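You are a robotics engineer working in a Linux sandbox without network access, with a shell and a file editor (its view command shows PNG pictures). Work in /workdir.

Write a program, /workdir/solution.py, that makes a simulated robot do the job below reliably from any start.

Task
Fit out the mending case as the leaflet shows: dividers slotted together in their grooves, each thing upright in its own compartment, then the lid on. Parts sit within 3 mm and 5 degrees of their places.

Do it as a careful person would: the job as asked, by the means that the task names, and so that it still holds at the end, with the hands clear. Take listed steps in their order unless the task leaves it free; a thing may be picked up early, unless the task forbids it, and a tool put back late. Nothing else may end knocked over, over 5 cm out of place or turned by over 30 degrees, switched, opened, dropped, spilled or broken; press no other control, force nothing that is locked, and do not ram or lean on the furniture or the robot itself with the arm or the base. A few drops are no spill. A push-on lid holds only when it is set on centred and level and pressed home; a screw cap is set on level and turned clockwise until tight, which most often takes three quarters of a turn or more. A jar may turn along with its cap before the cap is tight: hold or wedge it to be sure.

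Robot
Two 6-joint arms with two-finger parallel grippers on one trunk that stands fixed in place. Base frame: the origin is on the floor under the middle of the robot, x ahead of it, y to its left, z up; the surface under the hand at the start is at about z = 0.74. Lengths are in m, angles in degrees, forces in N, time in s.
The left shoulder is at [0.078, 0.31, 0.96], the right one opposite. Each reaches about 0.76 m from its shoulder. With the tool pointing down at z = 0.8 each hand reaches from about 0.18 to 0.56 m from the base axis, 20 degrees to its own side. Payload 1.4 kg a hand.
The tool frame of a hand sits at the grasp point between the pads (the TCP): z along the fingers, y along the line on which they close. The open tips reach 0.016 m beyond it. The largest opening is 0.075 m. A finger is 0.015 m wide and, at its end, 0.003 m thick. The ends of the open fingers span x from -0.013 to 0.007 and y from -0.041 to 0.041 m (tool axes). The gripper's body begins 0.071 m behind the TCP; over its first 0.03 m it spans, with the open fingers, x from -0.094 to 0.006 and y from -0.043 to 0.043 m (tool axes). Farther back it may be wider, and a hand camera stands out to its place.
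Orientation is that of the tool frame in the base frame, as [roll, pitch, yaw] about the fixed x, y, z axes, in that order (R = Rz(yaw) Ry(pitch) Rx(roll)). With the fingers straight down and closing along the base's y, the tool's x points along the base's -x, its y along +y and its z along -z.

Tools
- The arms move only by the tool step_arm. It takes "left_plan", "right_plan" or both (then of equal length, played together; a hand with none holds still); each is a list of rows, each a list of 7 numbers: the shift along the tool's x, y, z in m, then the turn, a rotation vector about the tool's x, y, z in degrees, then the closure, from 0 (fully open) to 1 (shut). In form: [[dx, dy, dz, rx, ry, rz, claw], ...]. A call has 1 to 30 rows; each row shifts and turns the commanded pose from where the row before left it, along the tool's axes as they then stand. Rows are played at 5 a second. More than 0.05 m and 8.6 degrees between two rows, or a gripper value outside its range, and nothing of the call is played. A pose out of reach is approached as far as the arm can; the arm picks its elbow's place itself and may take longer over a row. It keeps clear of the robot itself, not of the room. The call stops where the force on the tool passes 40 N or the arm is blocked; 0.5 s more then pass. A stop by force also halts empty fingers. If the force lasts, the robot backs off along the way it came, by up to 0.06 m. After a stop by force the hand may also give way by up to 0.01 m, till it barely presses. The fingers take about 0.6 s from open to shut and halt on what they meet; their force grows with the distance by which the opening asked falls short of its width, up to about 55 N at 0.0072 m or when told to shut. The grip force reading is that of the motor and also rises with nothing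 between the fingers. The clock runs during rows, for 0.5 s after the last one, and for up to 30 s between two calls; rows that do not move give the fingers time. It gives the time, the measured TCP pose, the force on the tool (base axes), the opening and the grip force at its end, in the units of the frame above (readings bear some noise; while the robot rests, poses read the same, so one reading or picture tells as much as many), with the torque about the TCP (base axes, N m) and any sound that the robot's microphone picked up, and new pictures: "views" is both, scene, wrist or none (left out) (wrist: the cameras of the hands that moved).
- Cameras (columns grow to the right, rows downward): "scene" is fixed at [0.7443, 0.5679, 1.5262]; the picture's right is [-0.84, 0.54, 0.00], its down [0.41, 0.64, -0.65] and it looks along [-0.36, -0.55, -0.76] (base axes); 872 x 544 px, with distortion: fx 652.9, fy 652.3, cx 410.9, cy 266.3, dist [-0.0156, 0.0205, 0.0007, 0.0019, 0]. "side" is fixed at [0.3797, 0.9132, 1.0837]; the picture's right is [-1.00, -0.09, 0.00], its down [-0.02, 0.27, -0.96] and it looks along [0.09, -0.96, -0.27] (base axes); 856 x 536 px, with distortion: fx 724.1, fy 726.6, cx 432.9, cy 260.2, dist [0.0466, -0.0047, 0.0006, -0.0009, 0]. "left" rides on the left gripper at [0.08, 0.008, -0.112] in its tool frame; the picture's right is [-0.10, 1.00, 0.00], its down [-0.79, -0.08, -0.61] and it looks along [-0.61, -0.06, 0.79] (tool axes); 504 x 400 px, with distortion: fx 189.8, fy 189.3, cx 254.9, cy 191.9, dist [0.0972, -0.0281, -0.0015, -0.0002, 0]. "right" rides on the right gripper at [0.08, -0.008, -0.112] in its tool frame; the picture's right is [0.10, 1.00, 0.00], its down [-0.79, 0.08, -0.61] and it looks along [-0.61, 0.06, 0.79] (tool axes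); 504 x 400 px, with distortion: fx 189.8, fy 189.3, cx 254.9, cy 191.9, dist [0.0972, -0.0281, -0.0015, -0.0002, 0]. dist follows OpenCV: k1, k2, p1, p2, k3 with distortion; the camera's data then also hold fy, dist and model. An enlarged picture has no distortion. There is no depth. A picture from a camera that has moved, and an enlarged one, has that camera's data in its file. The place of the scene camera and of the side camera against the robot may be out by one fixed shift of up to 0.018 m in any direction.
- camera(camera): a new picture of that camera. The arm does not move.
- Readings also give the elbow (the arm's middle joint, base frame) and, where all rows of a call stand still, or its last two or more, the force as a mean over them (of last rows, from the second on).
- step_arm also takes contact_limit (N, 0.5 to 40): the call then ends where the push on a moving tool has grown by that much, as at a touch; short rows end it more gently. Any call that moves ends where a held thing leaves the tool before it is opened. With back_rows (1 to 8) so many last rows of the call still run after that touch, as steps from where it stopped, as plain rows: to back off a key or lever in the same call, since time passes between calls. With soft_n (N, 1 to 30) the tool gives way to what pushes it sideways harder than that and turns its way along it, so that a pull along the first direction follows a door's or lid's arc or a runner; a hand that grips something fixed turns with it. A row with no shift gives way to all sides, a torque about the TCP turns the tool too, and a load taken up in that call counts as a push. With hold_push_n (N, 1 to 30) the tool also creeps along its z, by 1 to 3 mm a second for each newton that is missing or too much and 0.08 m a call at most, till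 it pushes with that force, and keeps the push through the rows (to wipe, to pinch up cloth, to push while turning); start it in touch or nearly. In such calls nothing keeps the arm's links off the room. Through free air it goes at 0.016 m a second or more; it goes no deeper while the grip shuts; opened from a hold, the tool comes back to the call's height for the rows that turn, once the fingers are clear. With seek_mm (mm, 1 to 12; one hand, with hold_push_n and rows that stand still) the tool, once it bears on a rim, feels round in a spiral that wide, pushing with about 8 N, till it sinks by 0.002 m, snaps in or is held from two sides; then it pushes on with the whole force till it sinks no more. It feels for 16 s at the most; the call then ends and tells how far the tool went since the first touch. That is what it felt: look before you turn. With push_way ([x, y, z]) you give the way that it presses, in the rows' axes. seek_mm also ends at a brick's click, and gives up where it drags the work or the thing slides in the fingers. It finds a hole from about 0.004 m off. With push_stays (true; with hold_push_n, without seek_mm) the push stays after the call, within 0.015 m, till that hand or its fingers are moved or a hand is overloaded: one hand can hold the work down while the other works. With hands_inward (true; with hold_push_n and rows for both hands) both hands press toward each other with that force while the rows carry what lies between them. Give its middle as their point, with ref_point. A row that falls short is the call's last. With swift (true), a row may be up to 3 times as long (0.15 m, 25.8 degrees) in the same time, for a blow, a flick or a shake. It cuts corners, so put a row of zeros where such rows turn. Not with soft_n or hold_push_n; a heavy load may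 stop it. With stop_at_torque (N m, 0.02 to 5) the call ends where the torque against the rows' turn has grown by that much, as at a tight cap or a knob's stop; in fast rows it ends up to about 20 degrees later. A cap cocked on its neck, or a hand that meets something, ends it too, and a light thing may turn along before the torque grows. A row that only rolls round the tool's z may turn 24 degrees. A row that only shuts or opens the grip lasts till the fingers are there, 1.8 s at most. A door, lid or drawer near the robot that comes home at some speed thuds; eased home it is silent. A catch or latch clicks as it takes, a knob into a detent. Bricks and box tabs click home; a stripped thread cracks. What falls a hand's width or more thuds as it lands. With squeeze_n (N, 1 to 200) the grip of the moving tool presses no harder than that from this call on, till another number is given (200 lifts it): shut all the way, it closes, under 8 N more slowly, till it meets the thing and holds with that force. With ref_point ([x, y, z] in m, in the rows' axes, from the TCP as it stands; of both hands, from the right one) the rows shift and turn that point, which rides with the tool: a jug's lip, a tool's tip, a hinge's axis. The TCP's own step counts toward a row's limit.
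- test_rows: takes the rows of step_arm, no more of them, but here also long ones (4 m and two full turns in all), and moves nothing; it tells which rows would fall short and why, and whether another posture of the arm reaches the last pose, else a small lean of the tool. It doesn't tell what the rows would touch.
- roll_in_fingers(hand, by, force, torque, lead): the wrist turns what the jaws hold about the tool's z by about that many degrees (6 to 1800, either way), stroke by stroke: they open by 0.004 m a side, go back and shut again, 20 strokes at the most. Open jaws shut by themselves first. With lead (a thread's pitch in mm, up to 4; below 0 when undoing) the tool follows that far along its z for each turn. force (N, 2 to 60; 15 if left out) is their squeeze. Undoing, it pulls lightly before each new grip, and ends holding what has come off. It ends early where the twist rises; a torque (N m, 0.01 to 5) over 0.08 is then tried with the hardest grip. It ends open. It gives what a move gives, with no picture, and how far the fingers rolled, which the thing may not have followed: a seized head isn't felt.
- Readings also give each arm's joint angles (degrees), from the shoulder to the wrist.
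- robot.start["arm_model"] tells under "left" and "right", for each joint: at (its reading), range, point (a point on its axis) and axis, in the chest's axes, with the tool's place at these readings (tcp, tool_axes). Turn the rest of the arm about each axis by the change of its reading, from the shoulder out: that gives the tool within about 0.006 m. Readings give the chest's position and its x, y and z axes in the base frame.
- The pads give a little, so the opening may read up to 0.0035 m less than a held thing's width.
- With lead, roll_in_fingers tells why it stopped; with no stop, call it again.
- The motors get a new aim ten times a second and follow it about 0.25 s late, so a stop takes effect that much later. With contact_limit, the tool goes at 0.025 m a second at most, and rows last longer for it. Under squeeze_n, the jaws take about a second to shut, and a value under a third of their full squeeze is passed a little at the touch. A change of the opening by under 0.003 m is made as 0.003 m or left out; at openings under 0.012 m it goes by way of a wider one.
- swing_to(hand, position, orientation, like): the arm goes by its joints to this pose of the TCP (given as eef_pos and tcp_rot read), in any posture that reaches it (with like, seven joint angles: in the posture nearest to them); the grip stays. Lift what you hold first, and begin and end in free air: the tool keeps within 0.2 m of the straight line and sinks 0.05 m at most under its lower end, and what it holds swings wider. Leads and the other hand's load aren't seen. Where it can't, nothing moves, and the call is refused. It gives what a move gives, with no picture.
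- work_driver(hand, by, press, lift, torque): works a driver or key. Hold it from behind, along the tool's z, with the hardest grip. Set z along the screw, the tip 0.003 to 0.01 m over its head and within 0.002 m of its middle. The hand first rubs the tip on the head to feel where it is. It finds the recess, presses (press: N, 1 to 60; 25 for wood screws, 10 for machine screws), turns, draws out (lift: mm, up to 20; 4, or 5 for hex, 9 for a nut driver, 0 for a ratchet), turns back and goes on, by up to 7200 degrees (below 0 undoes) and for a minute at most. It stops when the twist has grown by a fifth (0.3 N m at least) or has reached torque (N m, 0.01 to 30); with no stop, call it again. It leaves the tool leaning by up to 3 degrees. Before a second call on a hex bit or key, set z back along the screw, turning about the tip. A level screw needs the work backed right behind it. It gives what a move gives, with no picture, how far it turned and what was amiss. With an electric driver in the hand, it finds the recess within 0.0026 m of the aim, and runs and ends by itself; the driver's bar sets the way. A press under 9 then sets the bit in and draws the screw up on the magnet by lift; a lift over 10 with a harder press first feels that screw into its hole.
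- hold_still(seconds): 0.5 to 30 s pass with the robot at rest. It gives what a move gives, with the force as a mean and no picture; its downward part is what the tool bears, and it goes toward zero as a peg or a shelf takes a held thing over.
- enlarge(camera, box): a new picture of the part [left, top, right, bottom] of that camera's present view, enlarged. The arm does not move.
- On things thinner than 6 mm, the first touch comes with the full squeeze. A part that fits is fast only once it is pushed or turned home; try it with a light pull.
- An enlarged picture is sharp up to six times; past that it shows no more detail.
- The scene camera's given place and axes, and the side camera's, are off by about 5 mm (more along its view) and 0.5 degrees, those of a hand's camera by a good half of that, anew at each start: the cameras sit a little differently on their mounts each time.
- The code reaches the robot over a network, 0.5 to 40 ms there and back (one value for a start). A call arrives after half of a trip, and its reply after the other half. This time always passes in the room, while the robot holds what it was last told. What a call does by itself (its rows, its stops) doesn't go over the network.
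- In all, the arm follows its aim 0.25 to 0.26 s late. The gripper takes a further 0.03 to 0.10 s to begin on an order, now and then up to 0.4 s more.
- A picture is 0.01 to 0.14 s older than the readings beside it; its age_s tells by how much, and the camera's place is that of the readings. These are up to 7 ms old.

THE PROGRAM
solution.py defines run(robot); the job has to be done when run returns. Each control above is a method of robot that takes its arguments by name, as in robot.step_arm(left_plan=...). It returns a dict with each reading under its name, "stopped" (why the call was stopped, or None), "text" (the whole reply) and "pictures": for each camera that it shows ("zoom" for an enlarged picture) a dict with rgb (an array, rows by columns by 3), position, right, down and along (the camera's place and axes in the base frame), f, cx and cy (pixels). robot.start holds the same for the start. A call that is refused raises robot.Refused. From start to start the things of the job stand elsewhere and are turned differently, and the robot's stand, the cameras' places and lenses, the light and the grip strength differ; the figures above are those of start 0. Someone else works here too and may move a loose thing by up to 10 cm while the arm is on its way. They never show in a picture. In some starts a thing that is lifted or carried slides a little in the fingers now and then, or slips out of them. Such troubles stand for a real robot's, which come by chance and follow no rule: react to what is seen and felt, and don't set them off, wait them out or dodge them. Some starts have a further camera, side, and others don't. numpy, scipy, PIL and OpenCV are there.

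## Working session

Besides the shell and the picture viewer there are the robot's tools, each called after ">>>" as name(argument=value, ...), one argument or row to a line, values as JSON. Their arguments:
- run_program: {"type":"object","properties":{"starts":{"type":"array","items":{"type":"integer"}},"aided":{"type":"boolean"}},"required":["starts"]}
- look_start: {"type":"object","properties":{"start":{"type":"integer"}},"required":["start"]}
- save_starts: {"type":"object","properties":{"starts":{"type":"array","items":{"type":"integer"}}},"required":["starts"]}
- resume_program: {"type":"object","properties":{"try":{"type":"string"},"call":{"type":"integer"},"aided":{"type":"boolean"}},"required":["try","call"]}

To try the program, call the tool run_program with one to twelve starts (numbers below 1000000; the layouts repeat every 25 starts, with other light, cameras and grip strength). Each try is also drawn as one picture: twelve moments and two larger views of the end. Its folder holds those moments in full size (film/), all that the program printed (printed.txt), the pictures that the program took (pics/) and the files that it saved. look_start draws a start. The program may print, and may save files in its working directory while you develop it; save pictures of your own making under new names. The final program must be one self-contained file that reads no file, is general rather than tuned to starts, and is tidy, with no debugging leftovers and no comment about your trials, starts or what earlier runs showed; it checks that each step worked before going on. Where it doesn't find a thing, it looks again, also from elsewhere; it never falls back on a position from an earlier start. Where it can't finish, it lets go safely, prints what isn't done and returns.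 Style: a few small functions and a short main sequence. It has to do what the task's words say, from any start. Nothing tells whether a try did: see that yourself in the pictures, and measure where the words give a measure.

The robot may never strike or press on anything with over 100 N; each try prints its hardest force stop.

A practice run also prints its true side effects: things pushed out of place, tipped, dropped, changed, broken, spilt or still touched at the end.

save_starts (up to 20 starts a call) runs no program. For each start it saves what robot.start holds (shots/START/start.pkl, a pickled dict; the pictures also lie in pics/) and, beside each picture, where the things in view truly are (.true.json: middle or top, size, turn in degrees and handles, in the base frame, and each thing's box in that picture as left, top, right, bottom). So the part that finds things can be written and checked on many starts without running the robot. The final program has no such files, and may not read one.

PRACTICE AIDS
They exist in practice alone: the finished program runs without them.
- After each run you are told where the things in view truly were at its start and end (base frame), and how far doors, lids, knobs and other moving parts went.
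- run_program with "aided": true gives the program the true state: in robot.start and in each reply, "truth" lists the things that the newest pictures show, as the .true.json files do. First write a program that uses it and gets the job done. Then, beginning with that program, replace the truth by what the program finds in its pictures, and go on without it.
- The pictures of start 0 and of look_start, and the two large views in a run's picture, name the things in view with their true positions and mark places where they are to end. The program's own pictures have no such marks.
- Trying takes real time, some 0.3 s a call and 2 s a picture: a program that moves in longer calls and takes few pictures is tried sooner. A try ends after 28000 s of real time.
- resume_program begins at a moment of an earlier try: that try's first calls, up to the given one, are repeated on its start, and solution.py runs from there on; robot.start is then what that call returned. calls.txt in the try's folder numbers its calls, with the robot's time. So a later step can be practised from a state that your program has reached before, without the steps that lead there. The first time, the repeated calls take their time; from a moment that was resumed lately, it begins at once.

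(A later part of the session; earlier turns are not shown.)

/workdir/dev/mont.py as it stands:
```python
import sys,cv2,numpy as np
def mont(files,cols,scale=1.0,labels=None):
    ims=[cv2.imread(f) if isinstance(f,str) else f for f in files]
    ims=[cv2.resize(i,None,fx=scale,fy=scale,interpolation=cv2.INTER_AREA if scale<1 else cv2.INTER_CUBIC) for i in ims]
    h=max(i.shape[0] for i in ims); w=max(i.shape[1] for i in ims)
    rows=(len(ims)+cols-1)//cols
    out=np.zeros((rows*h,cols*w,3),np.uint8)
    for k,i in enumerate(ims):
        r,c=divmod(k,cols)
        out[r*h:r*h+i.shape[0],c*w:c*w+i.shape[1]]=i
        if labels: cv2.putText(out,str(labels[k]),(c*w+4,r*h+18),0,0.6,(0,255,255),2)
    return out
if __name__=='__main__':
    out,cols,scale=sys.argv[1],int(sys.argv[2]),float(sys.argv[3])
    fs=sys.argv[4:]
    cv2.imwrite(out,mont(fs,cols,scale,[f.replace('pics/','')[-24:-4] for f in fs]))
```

```bash
cd /workdir; python3 -c "
import json,glob,pickle
import numpy as np
for s in range(40):
    T={}
    for c in ['scene','left','right','side']:
        try: d=json.load(open(f'shots/{s}/pics/000_{c}.true.json'))
        except: continue
        for t in d['things']:
            T[(t['name'],tuple(t['centre']))]=t
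    st=pickle.load(open(f'shots/{s}/start.pkl','rb'));P=st['pictures']
    print(s,len(T),'side' in P, P['scene']['position'], P['scene']['f'], P['scene']['rgb'].shape, P['left']['f'],P['left']['rgb'].shape, st['left_eef_pos'],st['right_eef_pos'])
    print('    ',[(t['centre'],t['yaw']) for t in T.values() if t['name'] in('mending case',)], [(t['centre'],t['yaw']) for t in T.values() if t['name']=='long divider'])
    if s<2: print(set((t['name'],tuple(t['size'])) for t in T.values()))
"
```

```text
0 16 True [0.7443 0.5679 1.5262] 652.9 (544, 872, 3) 189.8 (400, 504, 3) [0.2739, 0.4435, 0.9571] [0.3504, -0.1811, 0.9587]
     [([0.512, 0.07, 0.754], -91.0)] [([0.53, -0.133, 0.757], 162.0), ([0.507, -0.2, 0.757], 162.0)]
{('green button tube', (0.027, 0.027, 0.044)), ('grey darning wool', (0.029, 0.028, 0.042)), ('long divider', (0.193, 0.004, 0.022)), ('white button tube', (0.027, 0.027, 0.044)), ('yellow beeswax block', (0.03, 0.03, 0.035)), ('red button tube', (0.027, 0.027, 0.044)), ('brown darning wool', (0.029, 0.028, 0.042)), ('short divider', (0.133, 0.004, 0.022)), ('purple needle case', (0.027, 0.027, 0.046)), ('orange pin pot', (0.03, 0.03, 0.037)), ('mending case', (0.216, 0.156, 0.028)), ('blue darning wool', (0.029, 0.028, 0.042)), ('black darning wool', (0.029, 0.028, 0.042))}
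1 16 True [0.0834 0.6225 1.4425] 578.4 (544, 872, 3) 189.8 (400, 504, 3) [0.2625, 0.0726, 1.0092] [0.3701, -0.2903, 0.9576]
     [([0.486, 0.066, 0.754], -87.0)] [([0.512, -0.113, 0.757], 171.0), ([0.502, -0.182, 0.757], 171.0)]
{('green button tube', (0.027, 0.027, 0.044)), ('grey darning wool', (0.029, 0.028, 0.042)), ('long divider', (0.193, 0.004, 0.022)), ('white button tube', (0.027, 0.027, 0.044)), ('yellow beeswax block', (0.03, 0.03, 0.035)), ('red button tube', (0.027, 0.027, 0.044)), ('brown darning wool', (0.029, 0.028, 0.042)), ('short divider', (0.133, 0.004, 0.022)), ('purple needle case', (0.027, 0.027, 0.046)), ('orange pin pot', (0.03, 0.03, 0.037)), ('mending case', (0.216, 0.156, 0.028)), ('blue darning wool', (0.029, 0.028, 0.042)), ('black darning wool', (0.029, 0.028, 0.042))}
2 16 True [ 0.8187 -0.6524  1.4882] 750.9 (544, 872, 3) 189.8 (400, 504, 3) [0.3436, 0.1957, 0.9586] [0.2761, -0.4398, 0.9572]
     [([0.574, 0.173, 0.754], 93.0)] [([0.593, -0.02, 0.757], -167.0), ([0.609, -0.088, 0.757], -167.0)]
3 16 True [ 0.1504 -0.4549  1.6867] 750.9 (544, 872, 3) 189.8 (400, 504, 3) [0.3128, 0.2416, 0.9584] [0.2838, -0.4283, 0.9571]
     [([0.511, 0.23, 0.754], -89.0)] [([0.569, 0.035, 0.757], -165.0), ([0.588, -0.033, 0.757], -165.0)]
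4 16 True [ 0.7956 -0.2896  1.6157] 684.9 (544, 872, 3) 189.8 (400, 504, 3) [0.3562, 0.1723, 0.9595] [0.2889, -0.1661, 1.0044]
     [([0.544, 0.174, 0.754], 170.0)] [([0.568, -0.011, 0.757], -175.0), ([0.574, -0.08, 0.757], -175.0)]
5 16 True [0.1511 0.7438 1.385 ] 612.8 (544, 872, 3) 189.8 (400, 504, 3) [0.2645, 0.0684, 0.9922] [0.3386, -0.2038, 0.9785]
     [([0.574, 0.069, 0.754], -81.0)] [([0.525, -0.12, 0.757], 178.0), ([0.523, -0.19, 0.757], 178.0)]
6 16 True [ 0.747 -0.461  1.551] 712.6 (544, 872, 3) 189.8 (400, 504, 3) [0.281, 0.4325, 0.9548] [0.3254, -0.2236, 0.9584]
     [([0.592, 0.086, 0.754], -77.0)] [([0.557, -0.13, 0.757], 175.0), ([0.55, -0.2, 0.757], 175.0)]
7 16 True [ 0.9173 -0.4387  1.4614] 653.7 (544, 872, 3) 189.8 (400, 504, 3) [0.2702, 0.0412, 0.9584] [0.3225, -0.2279, 1.0068]
     [([0.519, 0.073, 0.754], -84.0)] [([0.506, -0.124, 0.757], 173.0), ([0.497, -0.193, 0.757], 173.0)]
8 16 True [ 0.8619 -0.7036  1.3616] 672.6 (544, 872, 3) 189.8 (400, 504, 3) [0.3503, 0.1803, 0.9581] [0.2565, -0.466, 1.0138]
     [([0.619, 0.079, 0.754], -97.0)] [([0.618, -0.11, 0.757], 173.0), ([0.609, -0.18, 0.757], 173.0)]
9 16 True [-0.0038  0.8544  1.4123] 685.9 (544, 872, 3) 189.8 (400, 504, 3) [0.3705, 0.1921, 0.9589] [0.3198, -0.0922, 0.9588]
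     [([0.53, 0.158, 0.754], -172.0)] [([0.495, -0.012, 0.757], -180.0), ([0.495, -0.082, 0.757], -180.0)]
10 16 True [ 0.1792 -0.5175  1.6066] 524.9 (544, 872, 3) 189.8 (400, 504, 3) [0.32, 0.2297, 1.0001] [0.2922, -0.4139, 0.9556]
     [([0.645, 0.175, 0.754], -90.0)] [([0.631, -0.021, 0.757], -150.0), ([0.666, -0.082, 0.757], -150.0)]
11 16 True [-0.0209  1.0485  1.5118] 750.9 (544, 872, 3) 189.8 (400, 504, 3) [0.2528, 0.1001, 1.0122] [0.298, -0.1518, 1.0083]
     [([0.587, 0.087, 0.754], -79.0)] [([0.569, -0.133, 0.757], -167.0), ([0.584, -0.201, 0.757], -167.0)]
12 16 True [0.2743 0.8395 1.3573] 618.7 (544, 872, 3) 189.8 (400, 504, 3) [0.3042, 0.1358, 0.9848] [0.3036, -0.1408, 0.9583]
     [([0.56, 0.13, 0.754], -92.0)] [([0.564, -0.104, 0.757], -177.0), ([0.568, -0.174, 0.757], -177.0)]
13 16 True [ 0.9181 -0.3889  1.5339] 649.9 (544, 872, 3) 189.8 (400, 504, 3) [0.301, 0.3928, 0.9562] [0.3416, -0.3099, 0.9581]
     [([0.565, 0.018, 0.754], -84.0)] [([0.505, -0.174, 0.757], 166.0), ([0.488, -0.242, 0.757], 166.0)]
14 16 True [0.46   0.8407 1.4423] 600.0 (544, 872, 3) 189.8 (400, 504, 3) [0.322, 0.2299, 0.958] [0.2822, -0.4311, 0.9882]
     [([0.609, 0.179, 0.754], -100.0)] [([0.644, -0.018, 0.757], -166.0), ([0.661, -0.086, 0.757], -166.0)]
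15 16 True [0.8664 0.6769 1.356 ] 635.7 (544, 872, 3) 189.8 (400, 504, 3) [0.2922, 0.4159, 0.9553] [0.2985, -0.2578, 0.9582]
     [([0.602, 0.024, 0.754], -96.0)] [([0.592, -0.179, 0.757], 176.0), ([0.587, -0.249, 0.757], 176.0)]
16 16 True [0.077  0.73   1.4581] 614.1 (544, 872, 3) 189.8 (400, 504, 3) [0.3138, 0.1149, 0.957] [0.3158, -0.1073, 0.9581]
     [([0.514, 0.182, 0.754], -86.0)] [([0.519, -0.005, 0.757], -178.0), ([0.522, -0.075, 0.757], -178.0)]
17 16 True [0.0802 0.6454 1.3758] 585.6 (544, 872, 3) 189.8 (400, 504, 3) [0.2657, 0.0567, 0.9586] [0.313, -0.2409, 0.9582]
     [([0.528, 0.029, 0.754], -89.0)] [([0.535, -0.159, 0.757], 170.0), ([0.522, -0.228, 0.757], 170.0)]
18 16 True [0.7311 0.5621 1.5202] 655.3 (544, 872, 3) 189.8 (400, 504, 3) [0.2661, 0.0587, 0.9583] [0.3139, -0.2395, 0.9583]
     [([0.5, 0.029, 0.754], -91.0)] [([0.543, -0.162, 0.757], -176.0), ([0.548, -0.232, 0.757], -176.0)]
19 16 True [0.9447 0.3846 1.6051] 527.1 (544, 872, 3) 189.8 (400, 504, 3) [0.3243, 0.0833, 0.9577] [0.3315, -0.2117, 0.979]
     [([0.651, 0.034, 0.754], -87.0)] [([0.693, -0.173, 0.757], -169.0), ([0.705, -0.242, 0.757], -169.0)]
20 16 True [ 0.038  -0.9703  1.5464] 750.9 (544, 872, 3) 189.8 (400, 504, 3) [0.2932, 0.4131, 0.9656] [0.2846, -0.1738, 1.0145]
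     [([0.505, 0.084, 0.754], -93.0)] [([0.495, -0.112, 0.757], -180.0), ([0.495, -0.182, 0.757], -180.0)]
21 16 True [-0.0363  1.0402  1.5066] 750.9 (544, 872, 3) 189.8 (400, 504, 3) [0.3183, 0.0945, 0.9595] [0.3775, -0.1976, 0.9584]
     [([0.565, 0.09, 0.754], -8.0)] [([0.581, -0.1, 0.757], -170.0), ([0.593, -0.169, 0.757], -170.0)]
22 16 True [0.6324 0.8093 1.5285] 557.0 (544, 872, 3) 189.8 (400, 504, 3) [0.3045, 0.134, 0.9593] [0.3126, -0.1158, 0.9593]
     [([0.52, 0.184, 0.754], 6.0)] [([0.57, -0.023, 0.757], 180.0), ([0.569, -0.093, 0.757], 180.0)]
23 16 True [0.7917 0.4641 1.5018] 707.7 (544, 872, 3) 189.8 (400, 504, 3) [0.2997, 0.4004, 0.9577] [0.3104, -0.2437, 0.9873]
     [([0.525, 0.03, 0.754], -95.0)] [([0.518, -0.168, 0.757], 174.0), ([0.51, -0.237, 0.757], 174.0)]
24 16 True [0.3327 0.7738 1.413 ] 580.6 (544, 872, 3) 189.8 (400, 504, 3) [0.2974, 0.1536, 1.0188] [0.2935, -0.1582, 0.985]
     [([0.595, 0.125, 0.754], -90.0)] [([0.578, -0.094, 0.757], -178.0), ([0.58, -0.164, 0.757], -178.0)]
25 16 True [0.822  0.9201 1.669 ] 750.9 (544, 872, 3) 189.8 (400, 504, 3) [0.2749, 0.4444, 0.9569] [0.2855, -0.1718, 1.0193]
     [([0.512, 0.07, 0.754], -91.0)] [([0.53, -0.133, 0.757], 162.0), ([0.507, -0.2, 0.757], 162.0)]
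26 16 True [0.0384 0.9389 1.6161] 750.9 (544, 872, 3) 189.8 (400, 504, 3) [0.2611, 0.0846, 0.999] [0.3505, -0.1807, 0.9574]
     [([0.486, 0.066, 0.754], -87.0)] [([0.512, -0.113, 0.757], 171.0), ([0.502, -0.182, 0.757], 171.0)]
27 16 True [1.0101 0.2205 1.6026] 674.6 (544, 872, 3) 189.8 (400, 504, 3) [0.3018, 0.549, 0.9593] [0.3232, -0.0788, 0.9588]
     [([0.574, 0.173, 0.754], 93.0)] [([0.593, -0.02, 0.757], -167.0), ([0.609, -0.088, 0.757], -167.0)]
28 16 True [-0.0297  1.1037  1.6125] 750.9 (544, 872, 3) 189.8 (400, 504, 3) [0.2833, 0.1766, 1.0032] [0.2841, -0.4285, 0.9572]
     [([0.511, 0.23, 0.754], -89.0)] [([0.569, 0.035, 0.757], -165.0), ([0.588, -0.033, 0.757], -165.0)]
29 16 True [ 0.8058 -0.4184  1.5122] 691.6 (544, 872, 3) 189.8 (400, 504, 3) [0.2568, 0.0901, 1.0227] [0.3083, -0.1262, 0.9593]
     [([0.544, 0.174, 0.754], 170.0)] [([0.568, -0.011, 0.757], -175.0), ([0.574, -0.08, 0.757], -175.0)]
30 16 True [0.3445 0.7365 1.4662] 575.7 (544, 872, 3) 189.8 (400, 504, 3) [0.2648, 0.0679, 0.9834] [0.2925, -0.1613, 1.025]
     [([0.574, 0.069, 0.754], -81.0)] [([0.526, -0.12, 0.757], 178.0), ([0.523, -0.19, 0.757], 178.0)]
31 16 True [ 0.7102 -0.3574  1.6441] 647.8 (544, 872, 3) 189.8 (400, 504, 3) [0.2805, 0.4322, 0.9549] [0.3245, -0.2248, 0.9582]
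     [([0.592, 0.086, 0.754], -77.0)] [([0.557, -0.13, 0.757], 175.0), ([0.55, -0.2, 0.757], 175.0)]
32 16 True [0.869  0.4329 1.5277] 715.7 (544, 872, 3) 189.8 (400, 504, 3) [0.3187, 0.1017, 0.9579] [0.3322, -0.2133, 0.958]
     [([0.519, 0.073, 0.754], -84.0)] [([0.506, -0.124, 0.757], 173.0), ([0.497, -0.193, 0.757], 173.0)]
33 16 True [0.0146 1.0375 1.5313] 750.9 (544, 872, 3) 189.8 (400, 504, 3) [0.3018, 0.142, 0.9983] [0.2558, -0.4655, 0.9992]
     [([0.619, 0.079, 0.754], -97.0)] [([0.618, -0.11, 0.757], 173.0), ([0.609, -0.18, 0.757], 173.0)]
34 16 True [-0.1128  1.1082  1.6307] 750.9 (544, 872, 3) 189.8 (400, 504, 3) [0.311, 0.1183, 0.9797] [0.2615, -0.0741, 1.0047]
     [([0.53, 0.158, 0.754], -172.0)] [([0.495, -0.012, 0.757], -180.0), ([0.495, -0.082, 0.757], -180.0)]
35 16 True [ 0.2382 -0.5445  1.6082] 750.9 (544, 872, 3) 189.8 (400, 504, 3) [0.3255, 0.2215, 1.0024] [0.2919, -0.4135, 0.956]
     [([0.645, 0.175, 0.754], -90.0)] [([0.631, -0.021, 0.757], -150.0), ([0.666, -0.082, 0.757], -150.0)]
36 16 True [0.1904 0.7773 1.383 ] 707.0 (544, 872, 3) 189.8 (400, 504, 3) [0.3043, 0.1383, 0.9583] [0.3503, -0.1823, 0.9578]
     [([0.587, 0.087, 0.754], -79.0)] [([0.569, -0.133, 0.757], -167.0), ([0.584, -0.201, 0.757], -167.0)]
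37 16 True [0.4956 0.8727 1.3265] 666.2 (544, 872, 3) 189.8 (400, 504, 3) [0.3447, 0.1916, 0.9578] [0.3142, -0.1147, 0.9583]
     [([0.56, 0.131, 0.754], -92.0)] [([0.564, -0.104, 0.757], -177.0), ([0.568, -0.174, 0.757], -177.0)]
38 16 True [ 0.7298 -0.4915  1.5835] 701.1 (544, 872, 3) 189.8 (400, 504, 3) [0.3002, 0.3927, 0.9562] [0.2965, -0.2609, 0.9582]
     [([0.565, 0.018, 0.754], -84.0)] [([0.505, -0.174, 0.757], 166.0), ([0.488, -0.242, 0.757], 166.0)]
39 16 True [0.4747 0.8248 1.4677] 591.2 (544, 872, 3) 189.8 (400, 504, 3) [0.3242, 0.225, 0.9577] [0.2815, -0.4306, 0.9937]
     [([0.609, 0.179, 0.754], -100.0)] [([0.644, -0.018, 0.757], -166.0), ([0.661, -0.086, 0.757], -166.0)]
```

```bash
cd /workdir; cat > solution.py <<'E'
import numpy as np, cv2
def run(robot):
    print(robot.start.keys())
    print(robot.start.get('truth'))
    boxes=[(20,5,330,300),(40,100,150,200),(120,60,230,150),(190,20,290,110),(70,140,190,230),(150,100,260,190),(210,60,310,150),(110,190,220,290),(180,150,280,230),(230,100,320,190),
      (250,190,420,330),(320,135,450,225),(110,265,330,450),(370,220,480,310),(430,150,540,240),(310,300,440,420)]
    for b in boxes:
        r=robot.enlarge(camera='scene',box=list(b))
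        z=r['pictures']['zoom']
        print(b,{k:(v.shape if k=='rgb' else v) for k,v in z.items()}, r['text'][:300])
E
```

```text
(no output)
```

>>> run_program(
  starts=[1],
  aided=true,
)

```text
start 1: the program ran to its end; ended at 0 s after 16 calls; force stops 0; side effects: none; picture: runs/003_start1/film.png
truly, at the start (base frame, m): mending case middle [0.486, 0.066, 0.754], turned -87.0 degrees; long divider middle [0.512, -0.113, 0.757], turned 171.0 degrees; long divider middle [0.502, -0.182, 0.757], turned 171.0 degrees; short divider middle [0.518, -0.078, 0.757], turned 171.0 degrees; short divider middle [0.507, -0.148, 0.757], turned 171.0 degrees; short divider middle [0.496, -0.217, 0.757], turned 171.0 degrees; grey darning wool middle [0.342, 0.28, 0.761], turned -1.0 degrees; brown darning wool middle [0.365, 0.041, 0.761], turned 176.0 degrees; blue darning wool middle [0.295, -0.158, 0.761], turned -43.0 degrees; black darning wool middle [0.365, -0.153, 0.761], turned 131.0 degrees; red button tube middle [0.279, 0.232, 0.762], turned -157.0 degrees; white button tube middle [0.304, 0.397, 0.762], turned 8.0 degrees; green button tube middle [0.352, -0.221, 0.762], turned 173.0 degrees; purple needle case middle [0.279, -0.283, 0.763], turned -145.0 degrees; orange pin pot middle [0.355, 0.185, 0.758], turned -41.0 degrees; yellow beeswax block middle [0.363, 0.101, 0.757], turned -125.0 degrees
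truly, at the end (base frame, m): mending case middle [0.486, 0.066, 0.754], turned -87.0 degrees; long divider middle [0.512, -0.113, 0.757], turned 171.0 degrees; long divider middle [0.502, -0.182, 0.757], turned 171.0 degrees; short divider middle [0.518, -0.078, 0.757], turned 171.0 degrees; short divider middle [0.507, -0.148, 0.757], turned 171.0 degrees; short divider middle [0.496, -0.217, 0.757], turned 171.0 degrees; grey darning wool middle [0.342, 0.28, 0.761], turned -1.0 degrees; brown darning wool middle [0.365, 0.041, 0.761], turned 176.0 degrees; blue darning wool middle [0.295, -0.158, 0.761], turned -43.0 degrees; black darning wool middle [0.365, -0.153, 0.761], turned 131.0 degrees; red button tube middle [0.279, 0.232, 0.762], turned -157.0 degrees; white button tube middle [0.304, 0.397, 0.762], turned 8.0 degrees; green button tube middle [0.352, -0.221, 0.762], turned 173.0 degrees; purple needle case middle [0.279, -0.283, 0.763], turned -145.0 degrees; orange pin pot middle [0.355, 0.185, 0.758], turned -41.0 degrees; yellow beeswax block middle [0.363, 0.101, 0.757], turned -125.0 degrees
.4269,  0.    ]), 'down': array([-0.3059,  0.648 , -0.6975]), 'along': array([ 0.2978, -0.6307, -0.7166]), 'f': 3910.8, 'cx': 1664.2, 'cy': 790.9, 'age_s': 0.078, 'rgb': (545, 872, 3)} 6.76 times; it has an f, cx and cy of its own
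(230, 100, 320, 190) {'position': array([0.0834, 0.6225, 1.4425]), 'right': array([-0.9043, -0.4269,  0.    ]), 'down': array([-0.3059,  0.648 , -0.6975]), 'along': array([ 0.2978, -0.6307, -0.7166]), 'f': 3477.1, 'cx': 1256.0, 'cy': 1004.9, 'age_s': 0.041, 'rgb': (545, 872, 3)} 6.01 times; it has an f, cx and cy of its own
(250, 190, 420, 330) {'position': array([0.0834, 0.6225, 1.4425]), 'right': array([-0.9043, -0.4269,  0.    ]), 'down': array([-0.3059,  0.648 , -0.6975]), 'along': array([ 0.2978, -0.6307, -0.7166]), 'f': 2244.9, 'cx': 731.4, 'cy': 297.2, 'age_s': 0.051, 'rgb': (545, 872, 3)} 3.88 times; it has an f, cx and cy of its own
(320, 135, 450, 225) {'position': array([0.0834, 0.6225, 1.4425]), 'right': array([-0.9043, -0.4269,  0.    ]), 'down': array([-0.3059,  0.648 , -0.6975]), 'along': array([ 0.2978, -0.6307, -0.7166]), 'f': 3486.9, 'cx': 592.8, 'cy': 794.0, 'age_s': 0.081, 'rgb': (545, 872, 3)} 6.03 times; it has an f, cx and cy of its own
(110, 265, 330, 450) {'position': array([0.0834, 0.6225, 1.4425]), 'right': array([-0.9043, -0.4269,  0.    ]), 'down': array([-0.3059,  0.648 , -0.6975]), 'along': array([ 0.2978, -0.6307, -0.7166]), 'f': 1694.7, 'cx': 997.9, 'cy': 4.1, 'age_s': 0.035, 'rgb': (545, 872, 3)} 2.93 times; it has an f, cx and cy of its own
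(370, 220, 480, 310) {'position': array([0.0834, 0.6225, 1.4425]), 'right': array([-0.9043, -0.4269,  0.    ]), 'down': array([-0.3059,  0.648 , -0.6975]), 'along': array([ 0.2978, -0.6307, -0.7166]), 'f': 3500.1, 'cx': 350.5, 'cy': 280.4, 'age_s': 0.055, 'rgb': (545, 872, 3)} 6.05 times; it has an f, cx and cy of its own
(430, 150, 540, 240) {'position': array([0.0834, 0.6225, 1.4425]), 'right': array([-0.9043, -0.4269,  0.    ]), 'down': array([-0.3059,  0.648 , -0.6975]), 'along': array([ 0.2978, -0.6307, -0.7166]), 'f': 3496.8, 'cx': -12.0, 'cy': 704.1, 'age_s': 0.075, 'rgb': (545, 872, 3)} 6.05 times; it has an f, cx and cy of its own
(310, 300, 440, 420) {'position': array([0.0834, 0.6225, 1.4425]), 'right': array([-0.9043, -0.4269,  0.    ]), 'down': array([-0.3059,  0.648 , -0.6975]), 'along': array([ 0.2978, -0.6307, -0.7166]), 'f': 2620.1, 'cx': 599.2, 'cy': -152.9, 'age_s': 0.038, 'rgb': (545, 872, 3)} 4.53 times; it has an f, cx and cy of its own
```

```bash
cd /workdir; ls -R runs/003_start1 | head -80; cat runs/003_start1/calls.txt | head; head -c 1500 runs/003_start1/printed.txt; python3 dev/mont.py view/a.png 2 1 runs/003_start1/pics/00{1,2,3,4,5,6}_zoom.png;  python3 dev/mont.py view/b.png 2 1 runs/003_start1/pics/0{07,08,09,10}_zoom.png;  python3 dev/mont.py view/c.png 2 1 runs/003_start1/pics/0{11,12,13,14,15,16}_zoom.png
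```

```text
runs/003_start1:
calls.txt
film
film.png
pics
printed.txt
solution.py

runs/003_start1/film:
00_0s.png
01_0s.png
02_0s.png
03_0s.png
04_0s.png
05_0s.png
06_0s.png
07_0s.png
08_0s.png
09_0s.png
10_0s.png
11_0s.png

runs/003_start1/pics:
000_left.json
000_left.png
000_right.json
000_right.png
000_scene.json
000_scene.png
000_side.json
000_side.png
001_zoom.json
001_zoom.png
002_zoom.json
002_zoom.png
003_zoom.json
003_zoom.png
004_zoom.json
004_zoom.png
005_zoom.json
005_zoom.png
006_zoom.json
006_zoom.png
007_zoom.json
007_zoom.png
008_zoom.json
008_zoom.png
009_zoom.json
009_zoom.png
010_zoom.json
010_zoom.png
011_zoom.json
011_zoom.png
012_zoom.json
012_zoom.png
013_zoom.json
013_zoom.png
014_zoom.json
014_zoom.png
015_zoom.json
015_zoom.png
016_zoom.json
016_zoom.png
1 0.1 s enlarge
2 0.1 s enlarge
3 0.1 s enlarge
4 0.1 s enlarge
5 0.1 s enlarge
6 0.2 s enlarge
7 0.2 s enlarge
8 0.2 s enlarge
9 0.2 s enlarge
10 0.2 s enlarge
dict_keys(['stopped', 'text', 't', 'left_eef_pos', 'left_tcp_rot', 'left_ft_force', 'left_wrist_torque', 'left_gripper_width', 'left_grasp_force', 'left_joint angles', 'left_elbow', 'right_eef_pos', 'right_tcp_rot', 'right_ft_force', 'right_wrist_torque', 'right_gripper_width', 'right_grasp_force', 'right_joint angles', 'right_elbow', 'chest position', 'chest axes', 'truth', 'pictures', 'arm_model'])
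[{'name': 'mending case', 'centre': [0.486, 0.066, 0.754], 'size': [0.216, 0.156, 0.028], 'yaw': -87.0, 'tilt': 0, 'foot_top_z': [0.74, 0.768]}, {'name': 'long divider', 'centre': [0.512, -0.113, 0.757], 'size': [0.193, 0.004, 0.022], 'yaw': 171.0, 'tilt': 0, 'foot_top_z': [0.746, 0.768]}, {'name': 'long divider', 'centre': [0.502, -0.182, 0.757], 'size': [0.193, 0.004, 0.022], 'yaw': 171.0, 'tilt': 0, 'foot_top_z': [0.746, 0.768]}, {'name': 'short divider', 'centre': [0.518, -0.078, 0.757], 'size': [0.133, 0.004, 0.022], 'yaw': 171.0, 'tilt': 0, 'foot_top_z': [0.746, 0.768]}, {'name': 'short divider', 'centre': [0.507, -0.148, 0.757], 'size': [0.133, 0.004, 0.022], 'yaw': 171.0, 'tilt': 0, 'foot_top_z': [0.746, 0.768]}, {'name': 'short divider', 'centre': [0.496, -0.217, 0.757], 'size': [0.133, 0.004, 0.022], 'yaw': 171.0, 'tilt': 0, 'foot_top_z': [0.746, 0.768]}, {'name': 'grey darning wool', 'centre': [0.342, 0.28, 0.761], 'size': [0.029, 0.028, 0.042], 'yaw': -1.0, 'tilt': 0, 'foot_top_z': [0.74, 0.782]}, {'name': 'brown darning wool', 'centre': [0.365, 0.041, 0.761], 'size':
```

View /workdir/view/a.png

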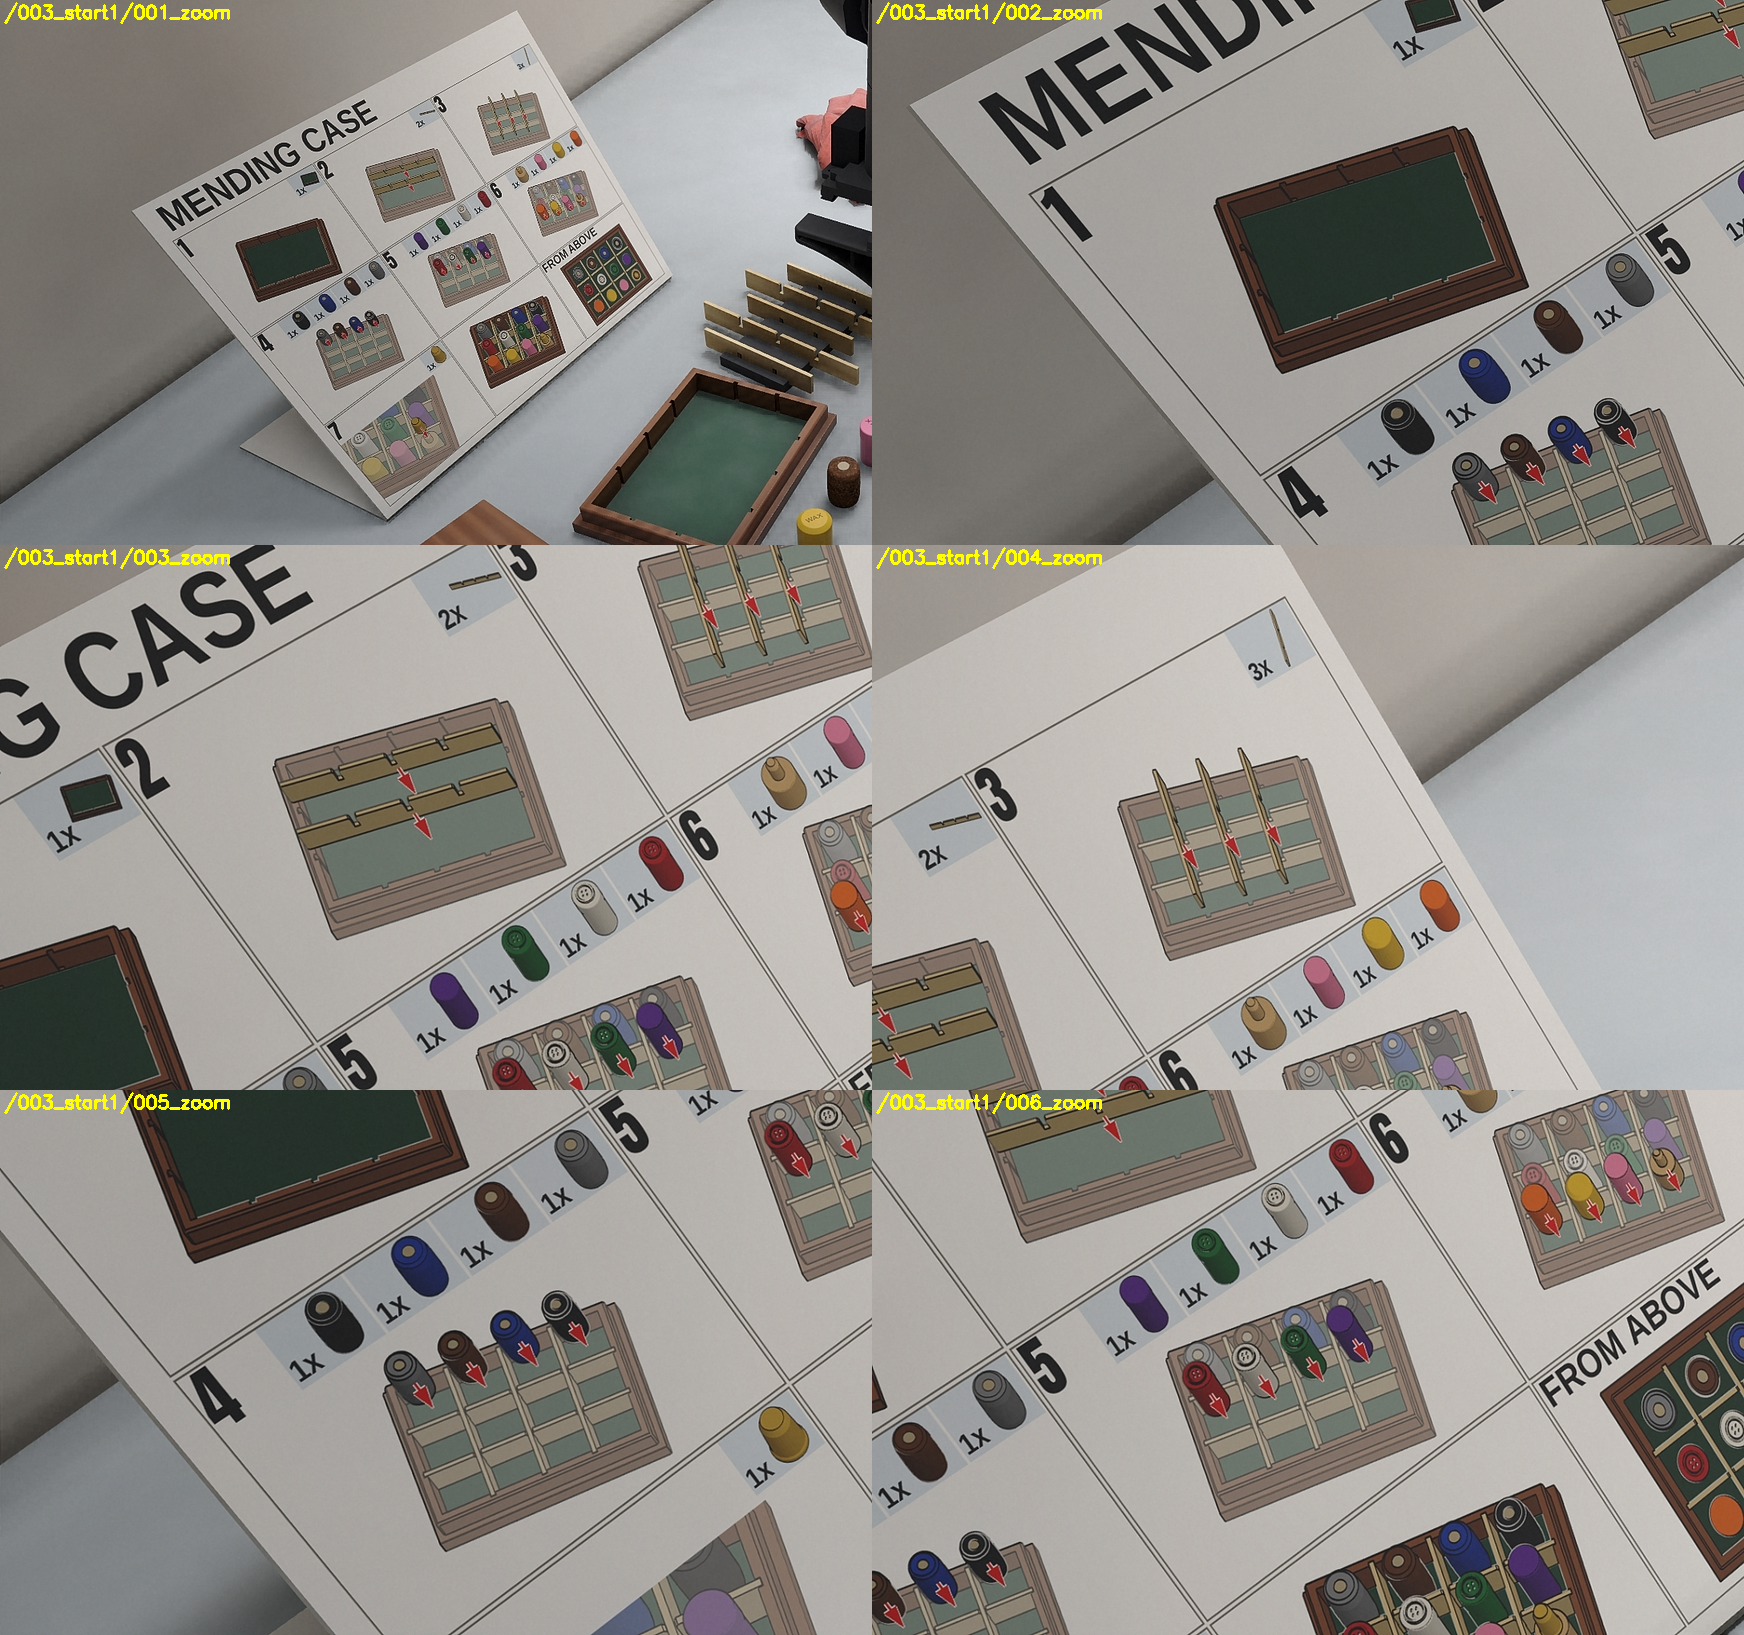

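View /workdir/view/b.png

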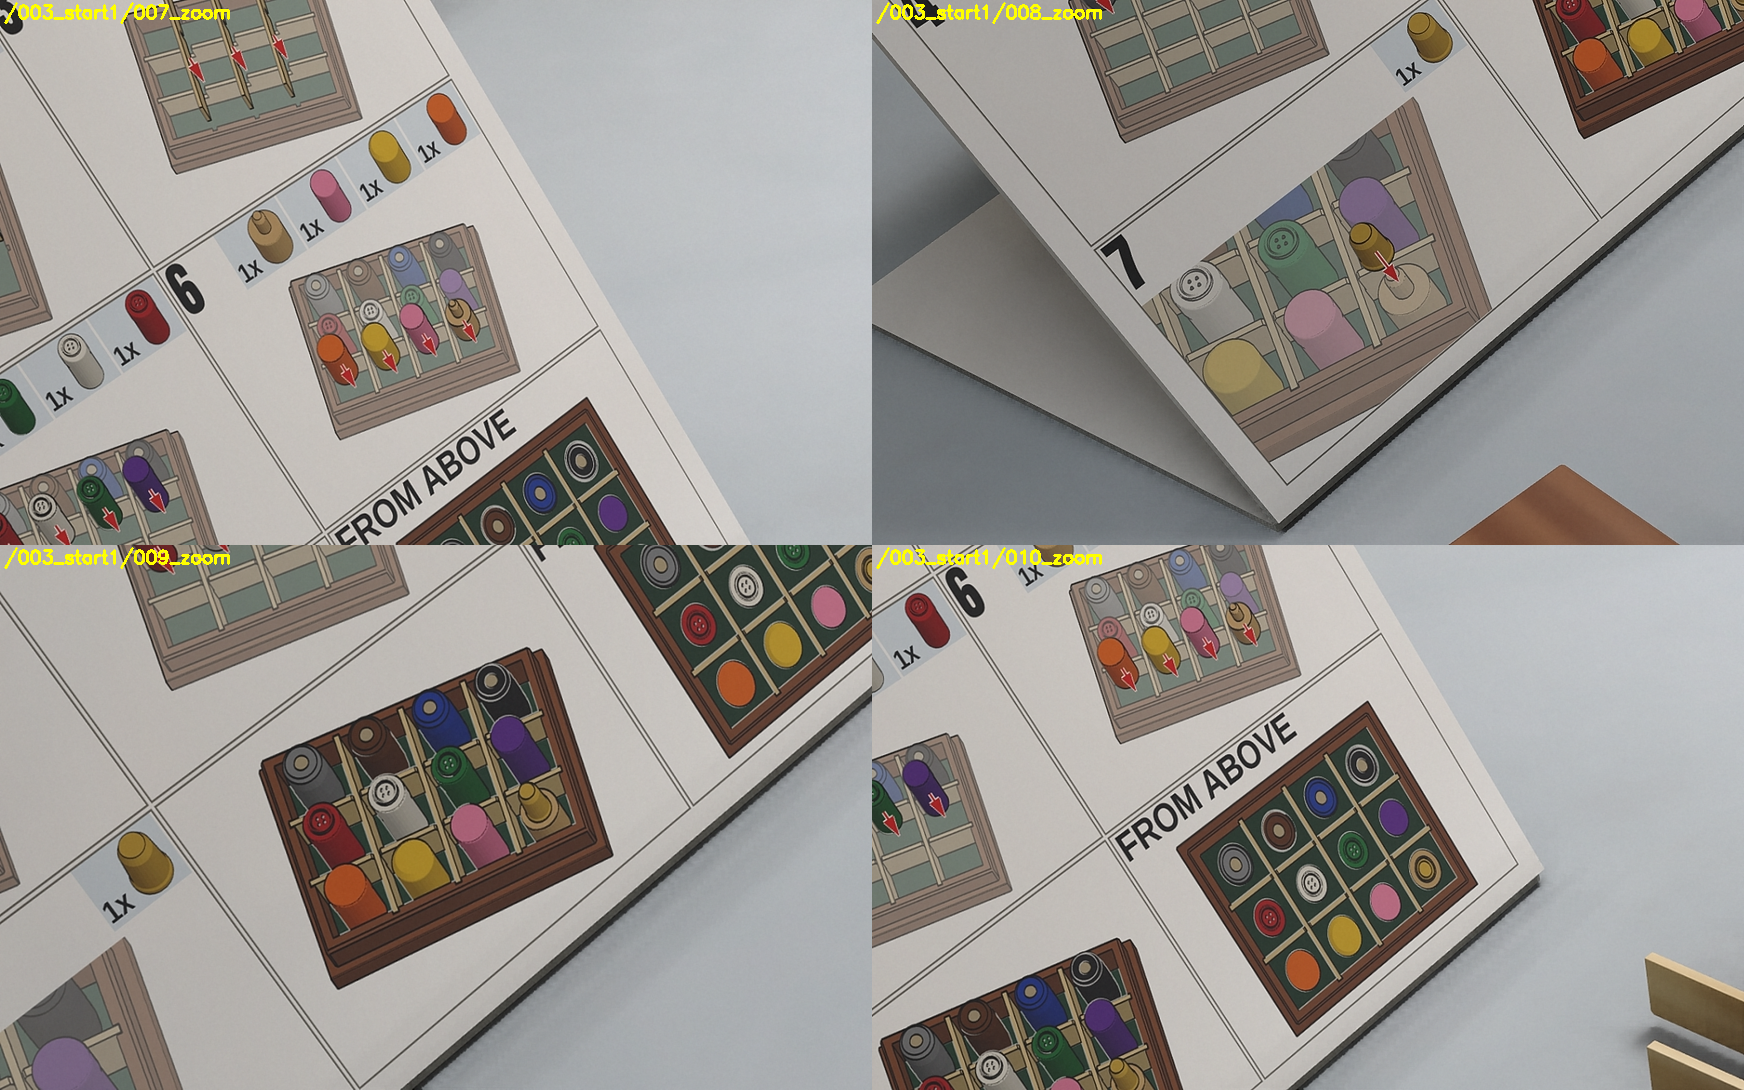

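View /workdir/view/c.png

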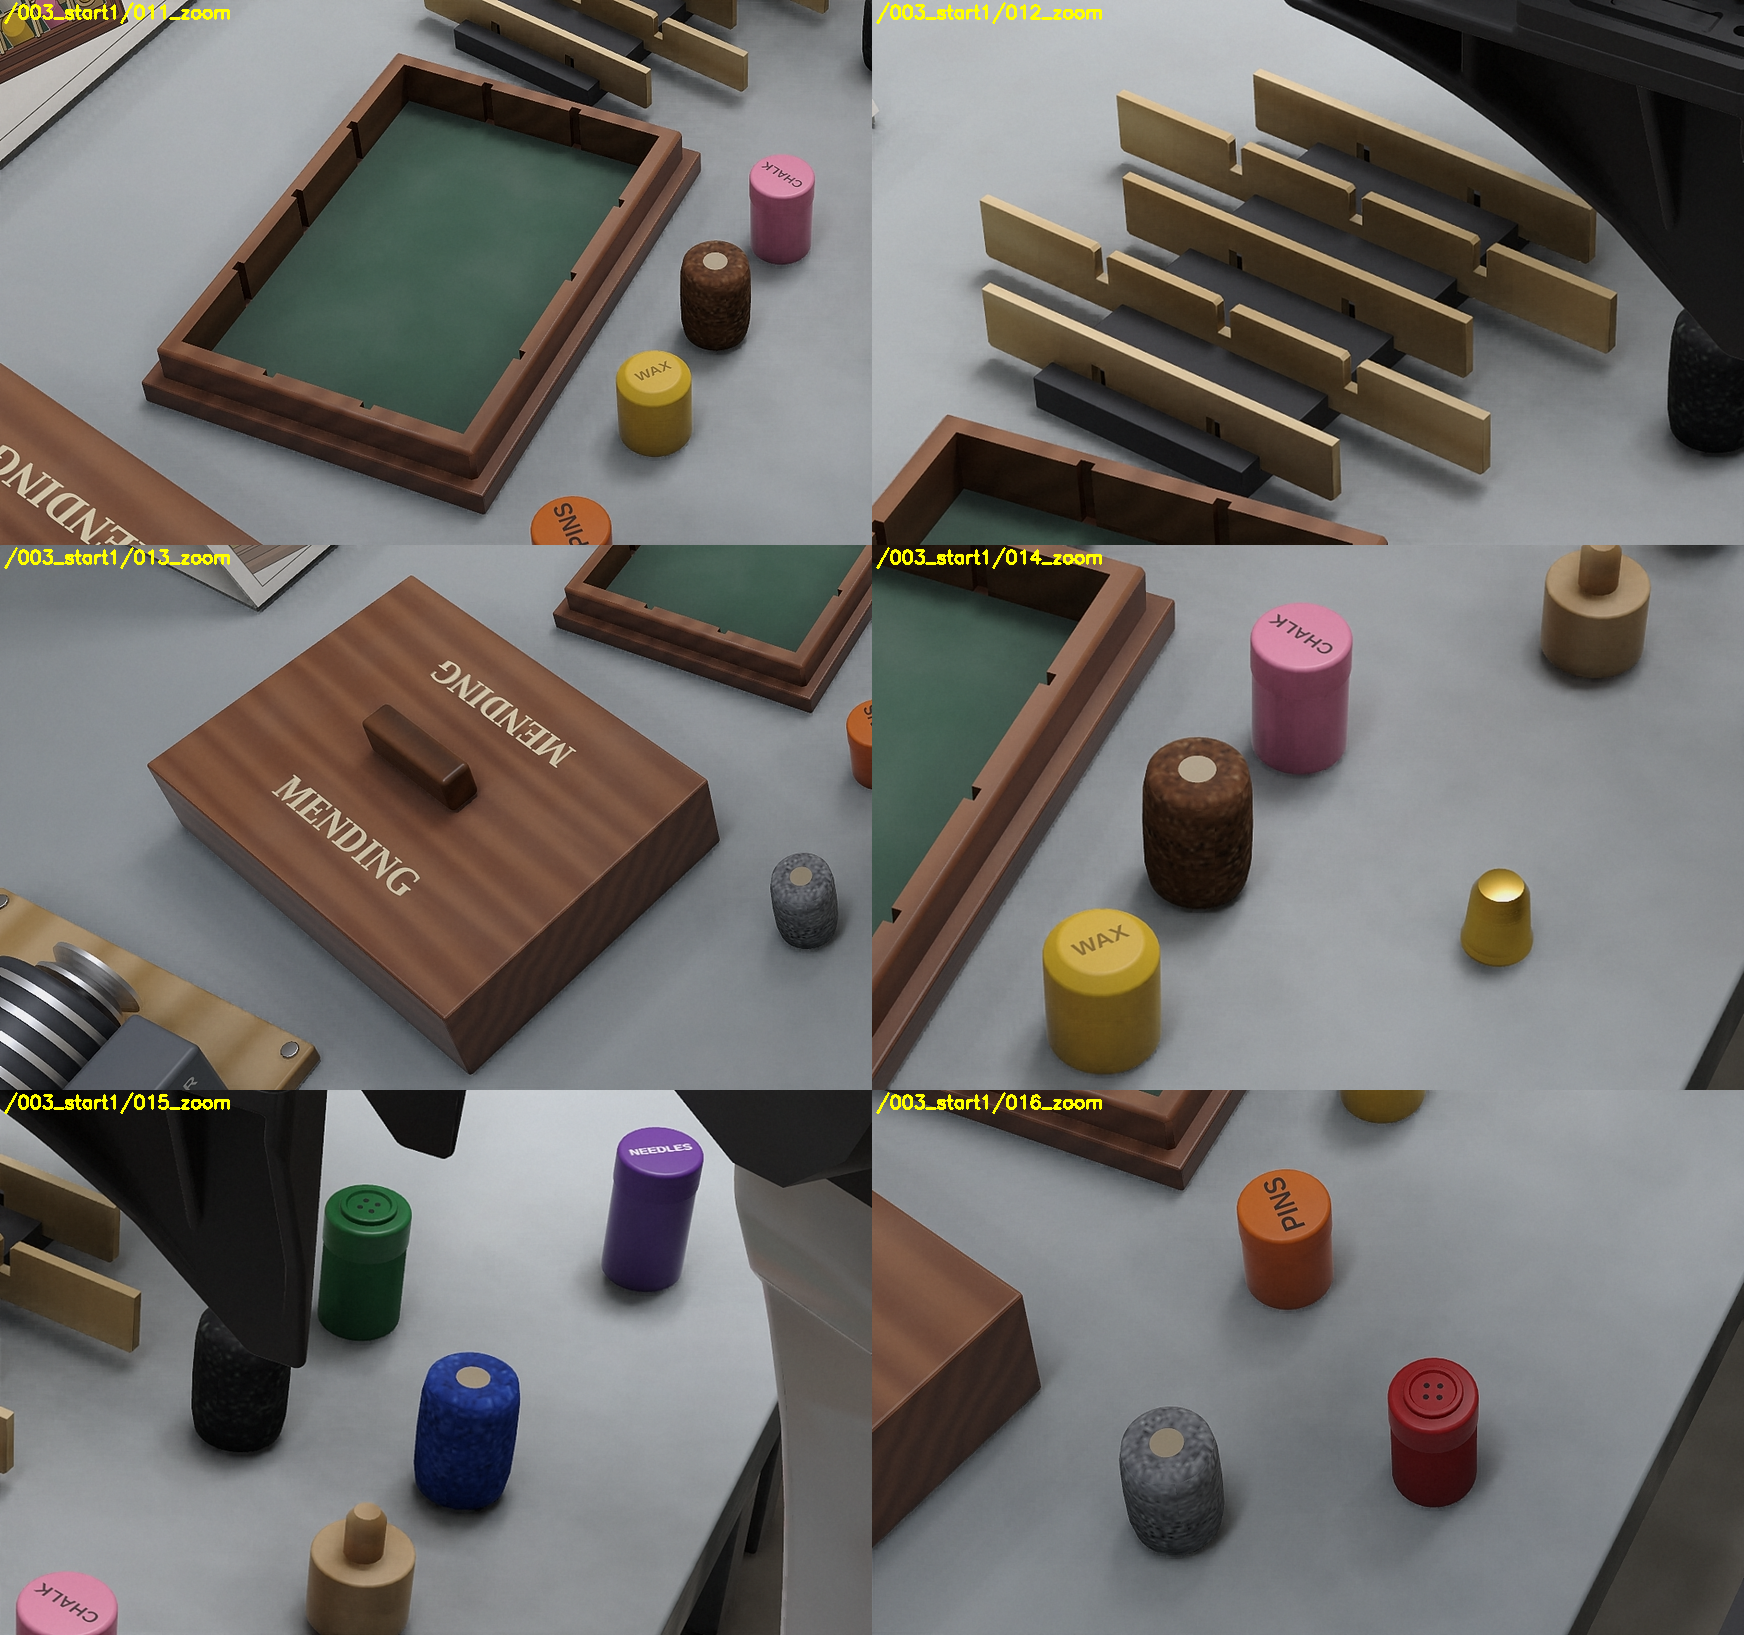

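```bash
cd /workdir; cat > dev/common.py <<'E'
import json,pickle,numpy as np,cv2
def start(s): return pickle.load(open(f'/workdir/shots/{s}/start.pkl','rb'))
def truth(s):
    T={}
    for c in ['scene','left','right','side']:
        try: d=json.load(open(f'/workdir/shots/{s}/pics/000_{c}.true.json'))
        except: continue
        for t in d['things']: T[(t['name'],tuple(t['centre']))]=t
    return list(T.values())
def loadpic(path):
    d=json.load(open(path[:-4]+'.json'))
    for k in ('position','right','down','along','dist'):
        if k in d: d[k]=np.array(d[k],float)
    d['rgb']=cv2.imread(path)[:,:,::-1].copy()
    return d
def proj(p,X):
    R=np.array([p['right'],p['down'],p['along']])
    c=(np.asarray(X,float)-p['position'])@R.T
    x=c[...,0]/c[...,2];y=c[...,1]/c[...,2]
    if 'dist' in p:
        k1,k2,p1,p2,k3=p['dist'];r=x*x+y*y;g=1+k1*r+k2*r*r+k3*r**3
        x,y=x*g+2*p1*x*y+p2*(r+2*x*x),y*g+p1*(r+2*y*y)+2*p2*x*y
    return np.stack([x*p['f']+p['cx'],y*p.get('fy',p['f'])+p['cy']],-1)
def topdown(p,x0=0.15,x1=0.95,y0=-0.45,y1=0.6,res=0.0025,z=0.76):
    xs=np.arange(x1,x0,-res);ys=np.arange(y1,y0,-res)
    X,Y=np.meshgrid(xs,ys,indexing='ij')
    uv=proj(p,np.stack([X,Y,np.full_like(X,z)],-1)).astype(np.float32)
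    return cv2.remap(p['rgb'],uv[...,0],uv[...,1],cv2.INTER_LINEAR)
E
python3 -c "
import sys; sys.path.insert(0,'dev')
from common import *; from mont import mont
ims=[]
for s in range(25):
    im=topdown(start(s)['pictures']['scene'],res=0.003)[:,:,::-1].copy()
    for sy in(0.3,-0.3):
        for r in (0.49,0.6): cv2.circle(im,(int((0.6-sy)/0.003),int((0.95-0.06)/0.003)),int(r/0.003),(0,255,0) if r<0.5 else (0,0,255),1)
    ims.append(im)
cv2.imwrite('view/a.png',mont(ims,5,1,list(range(25))))
"
```

```text
(no output)
```

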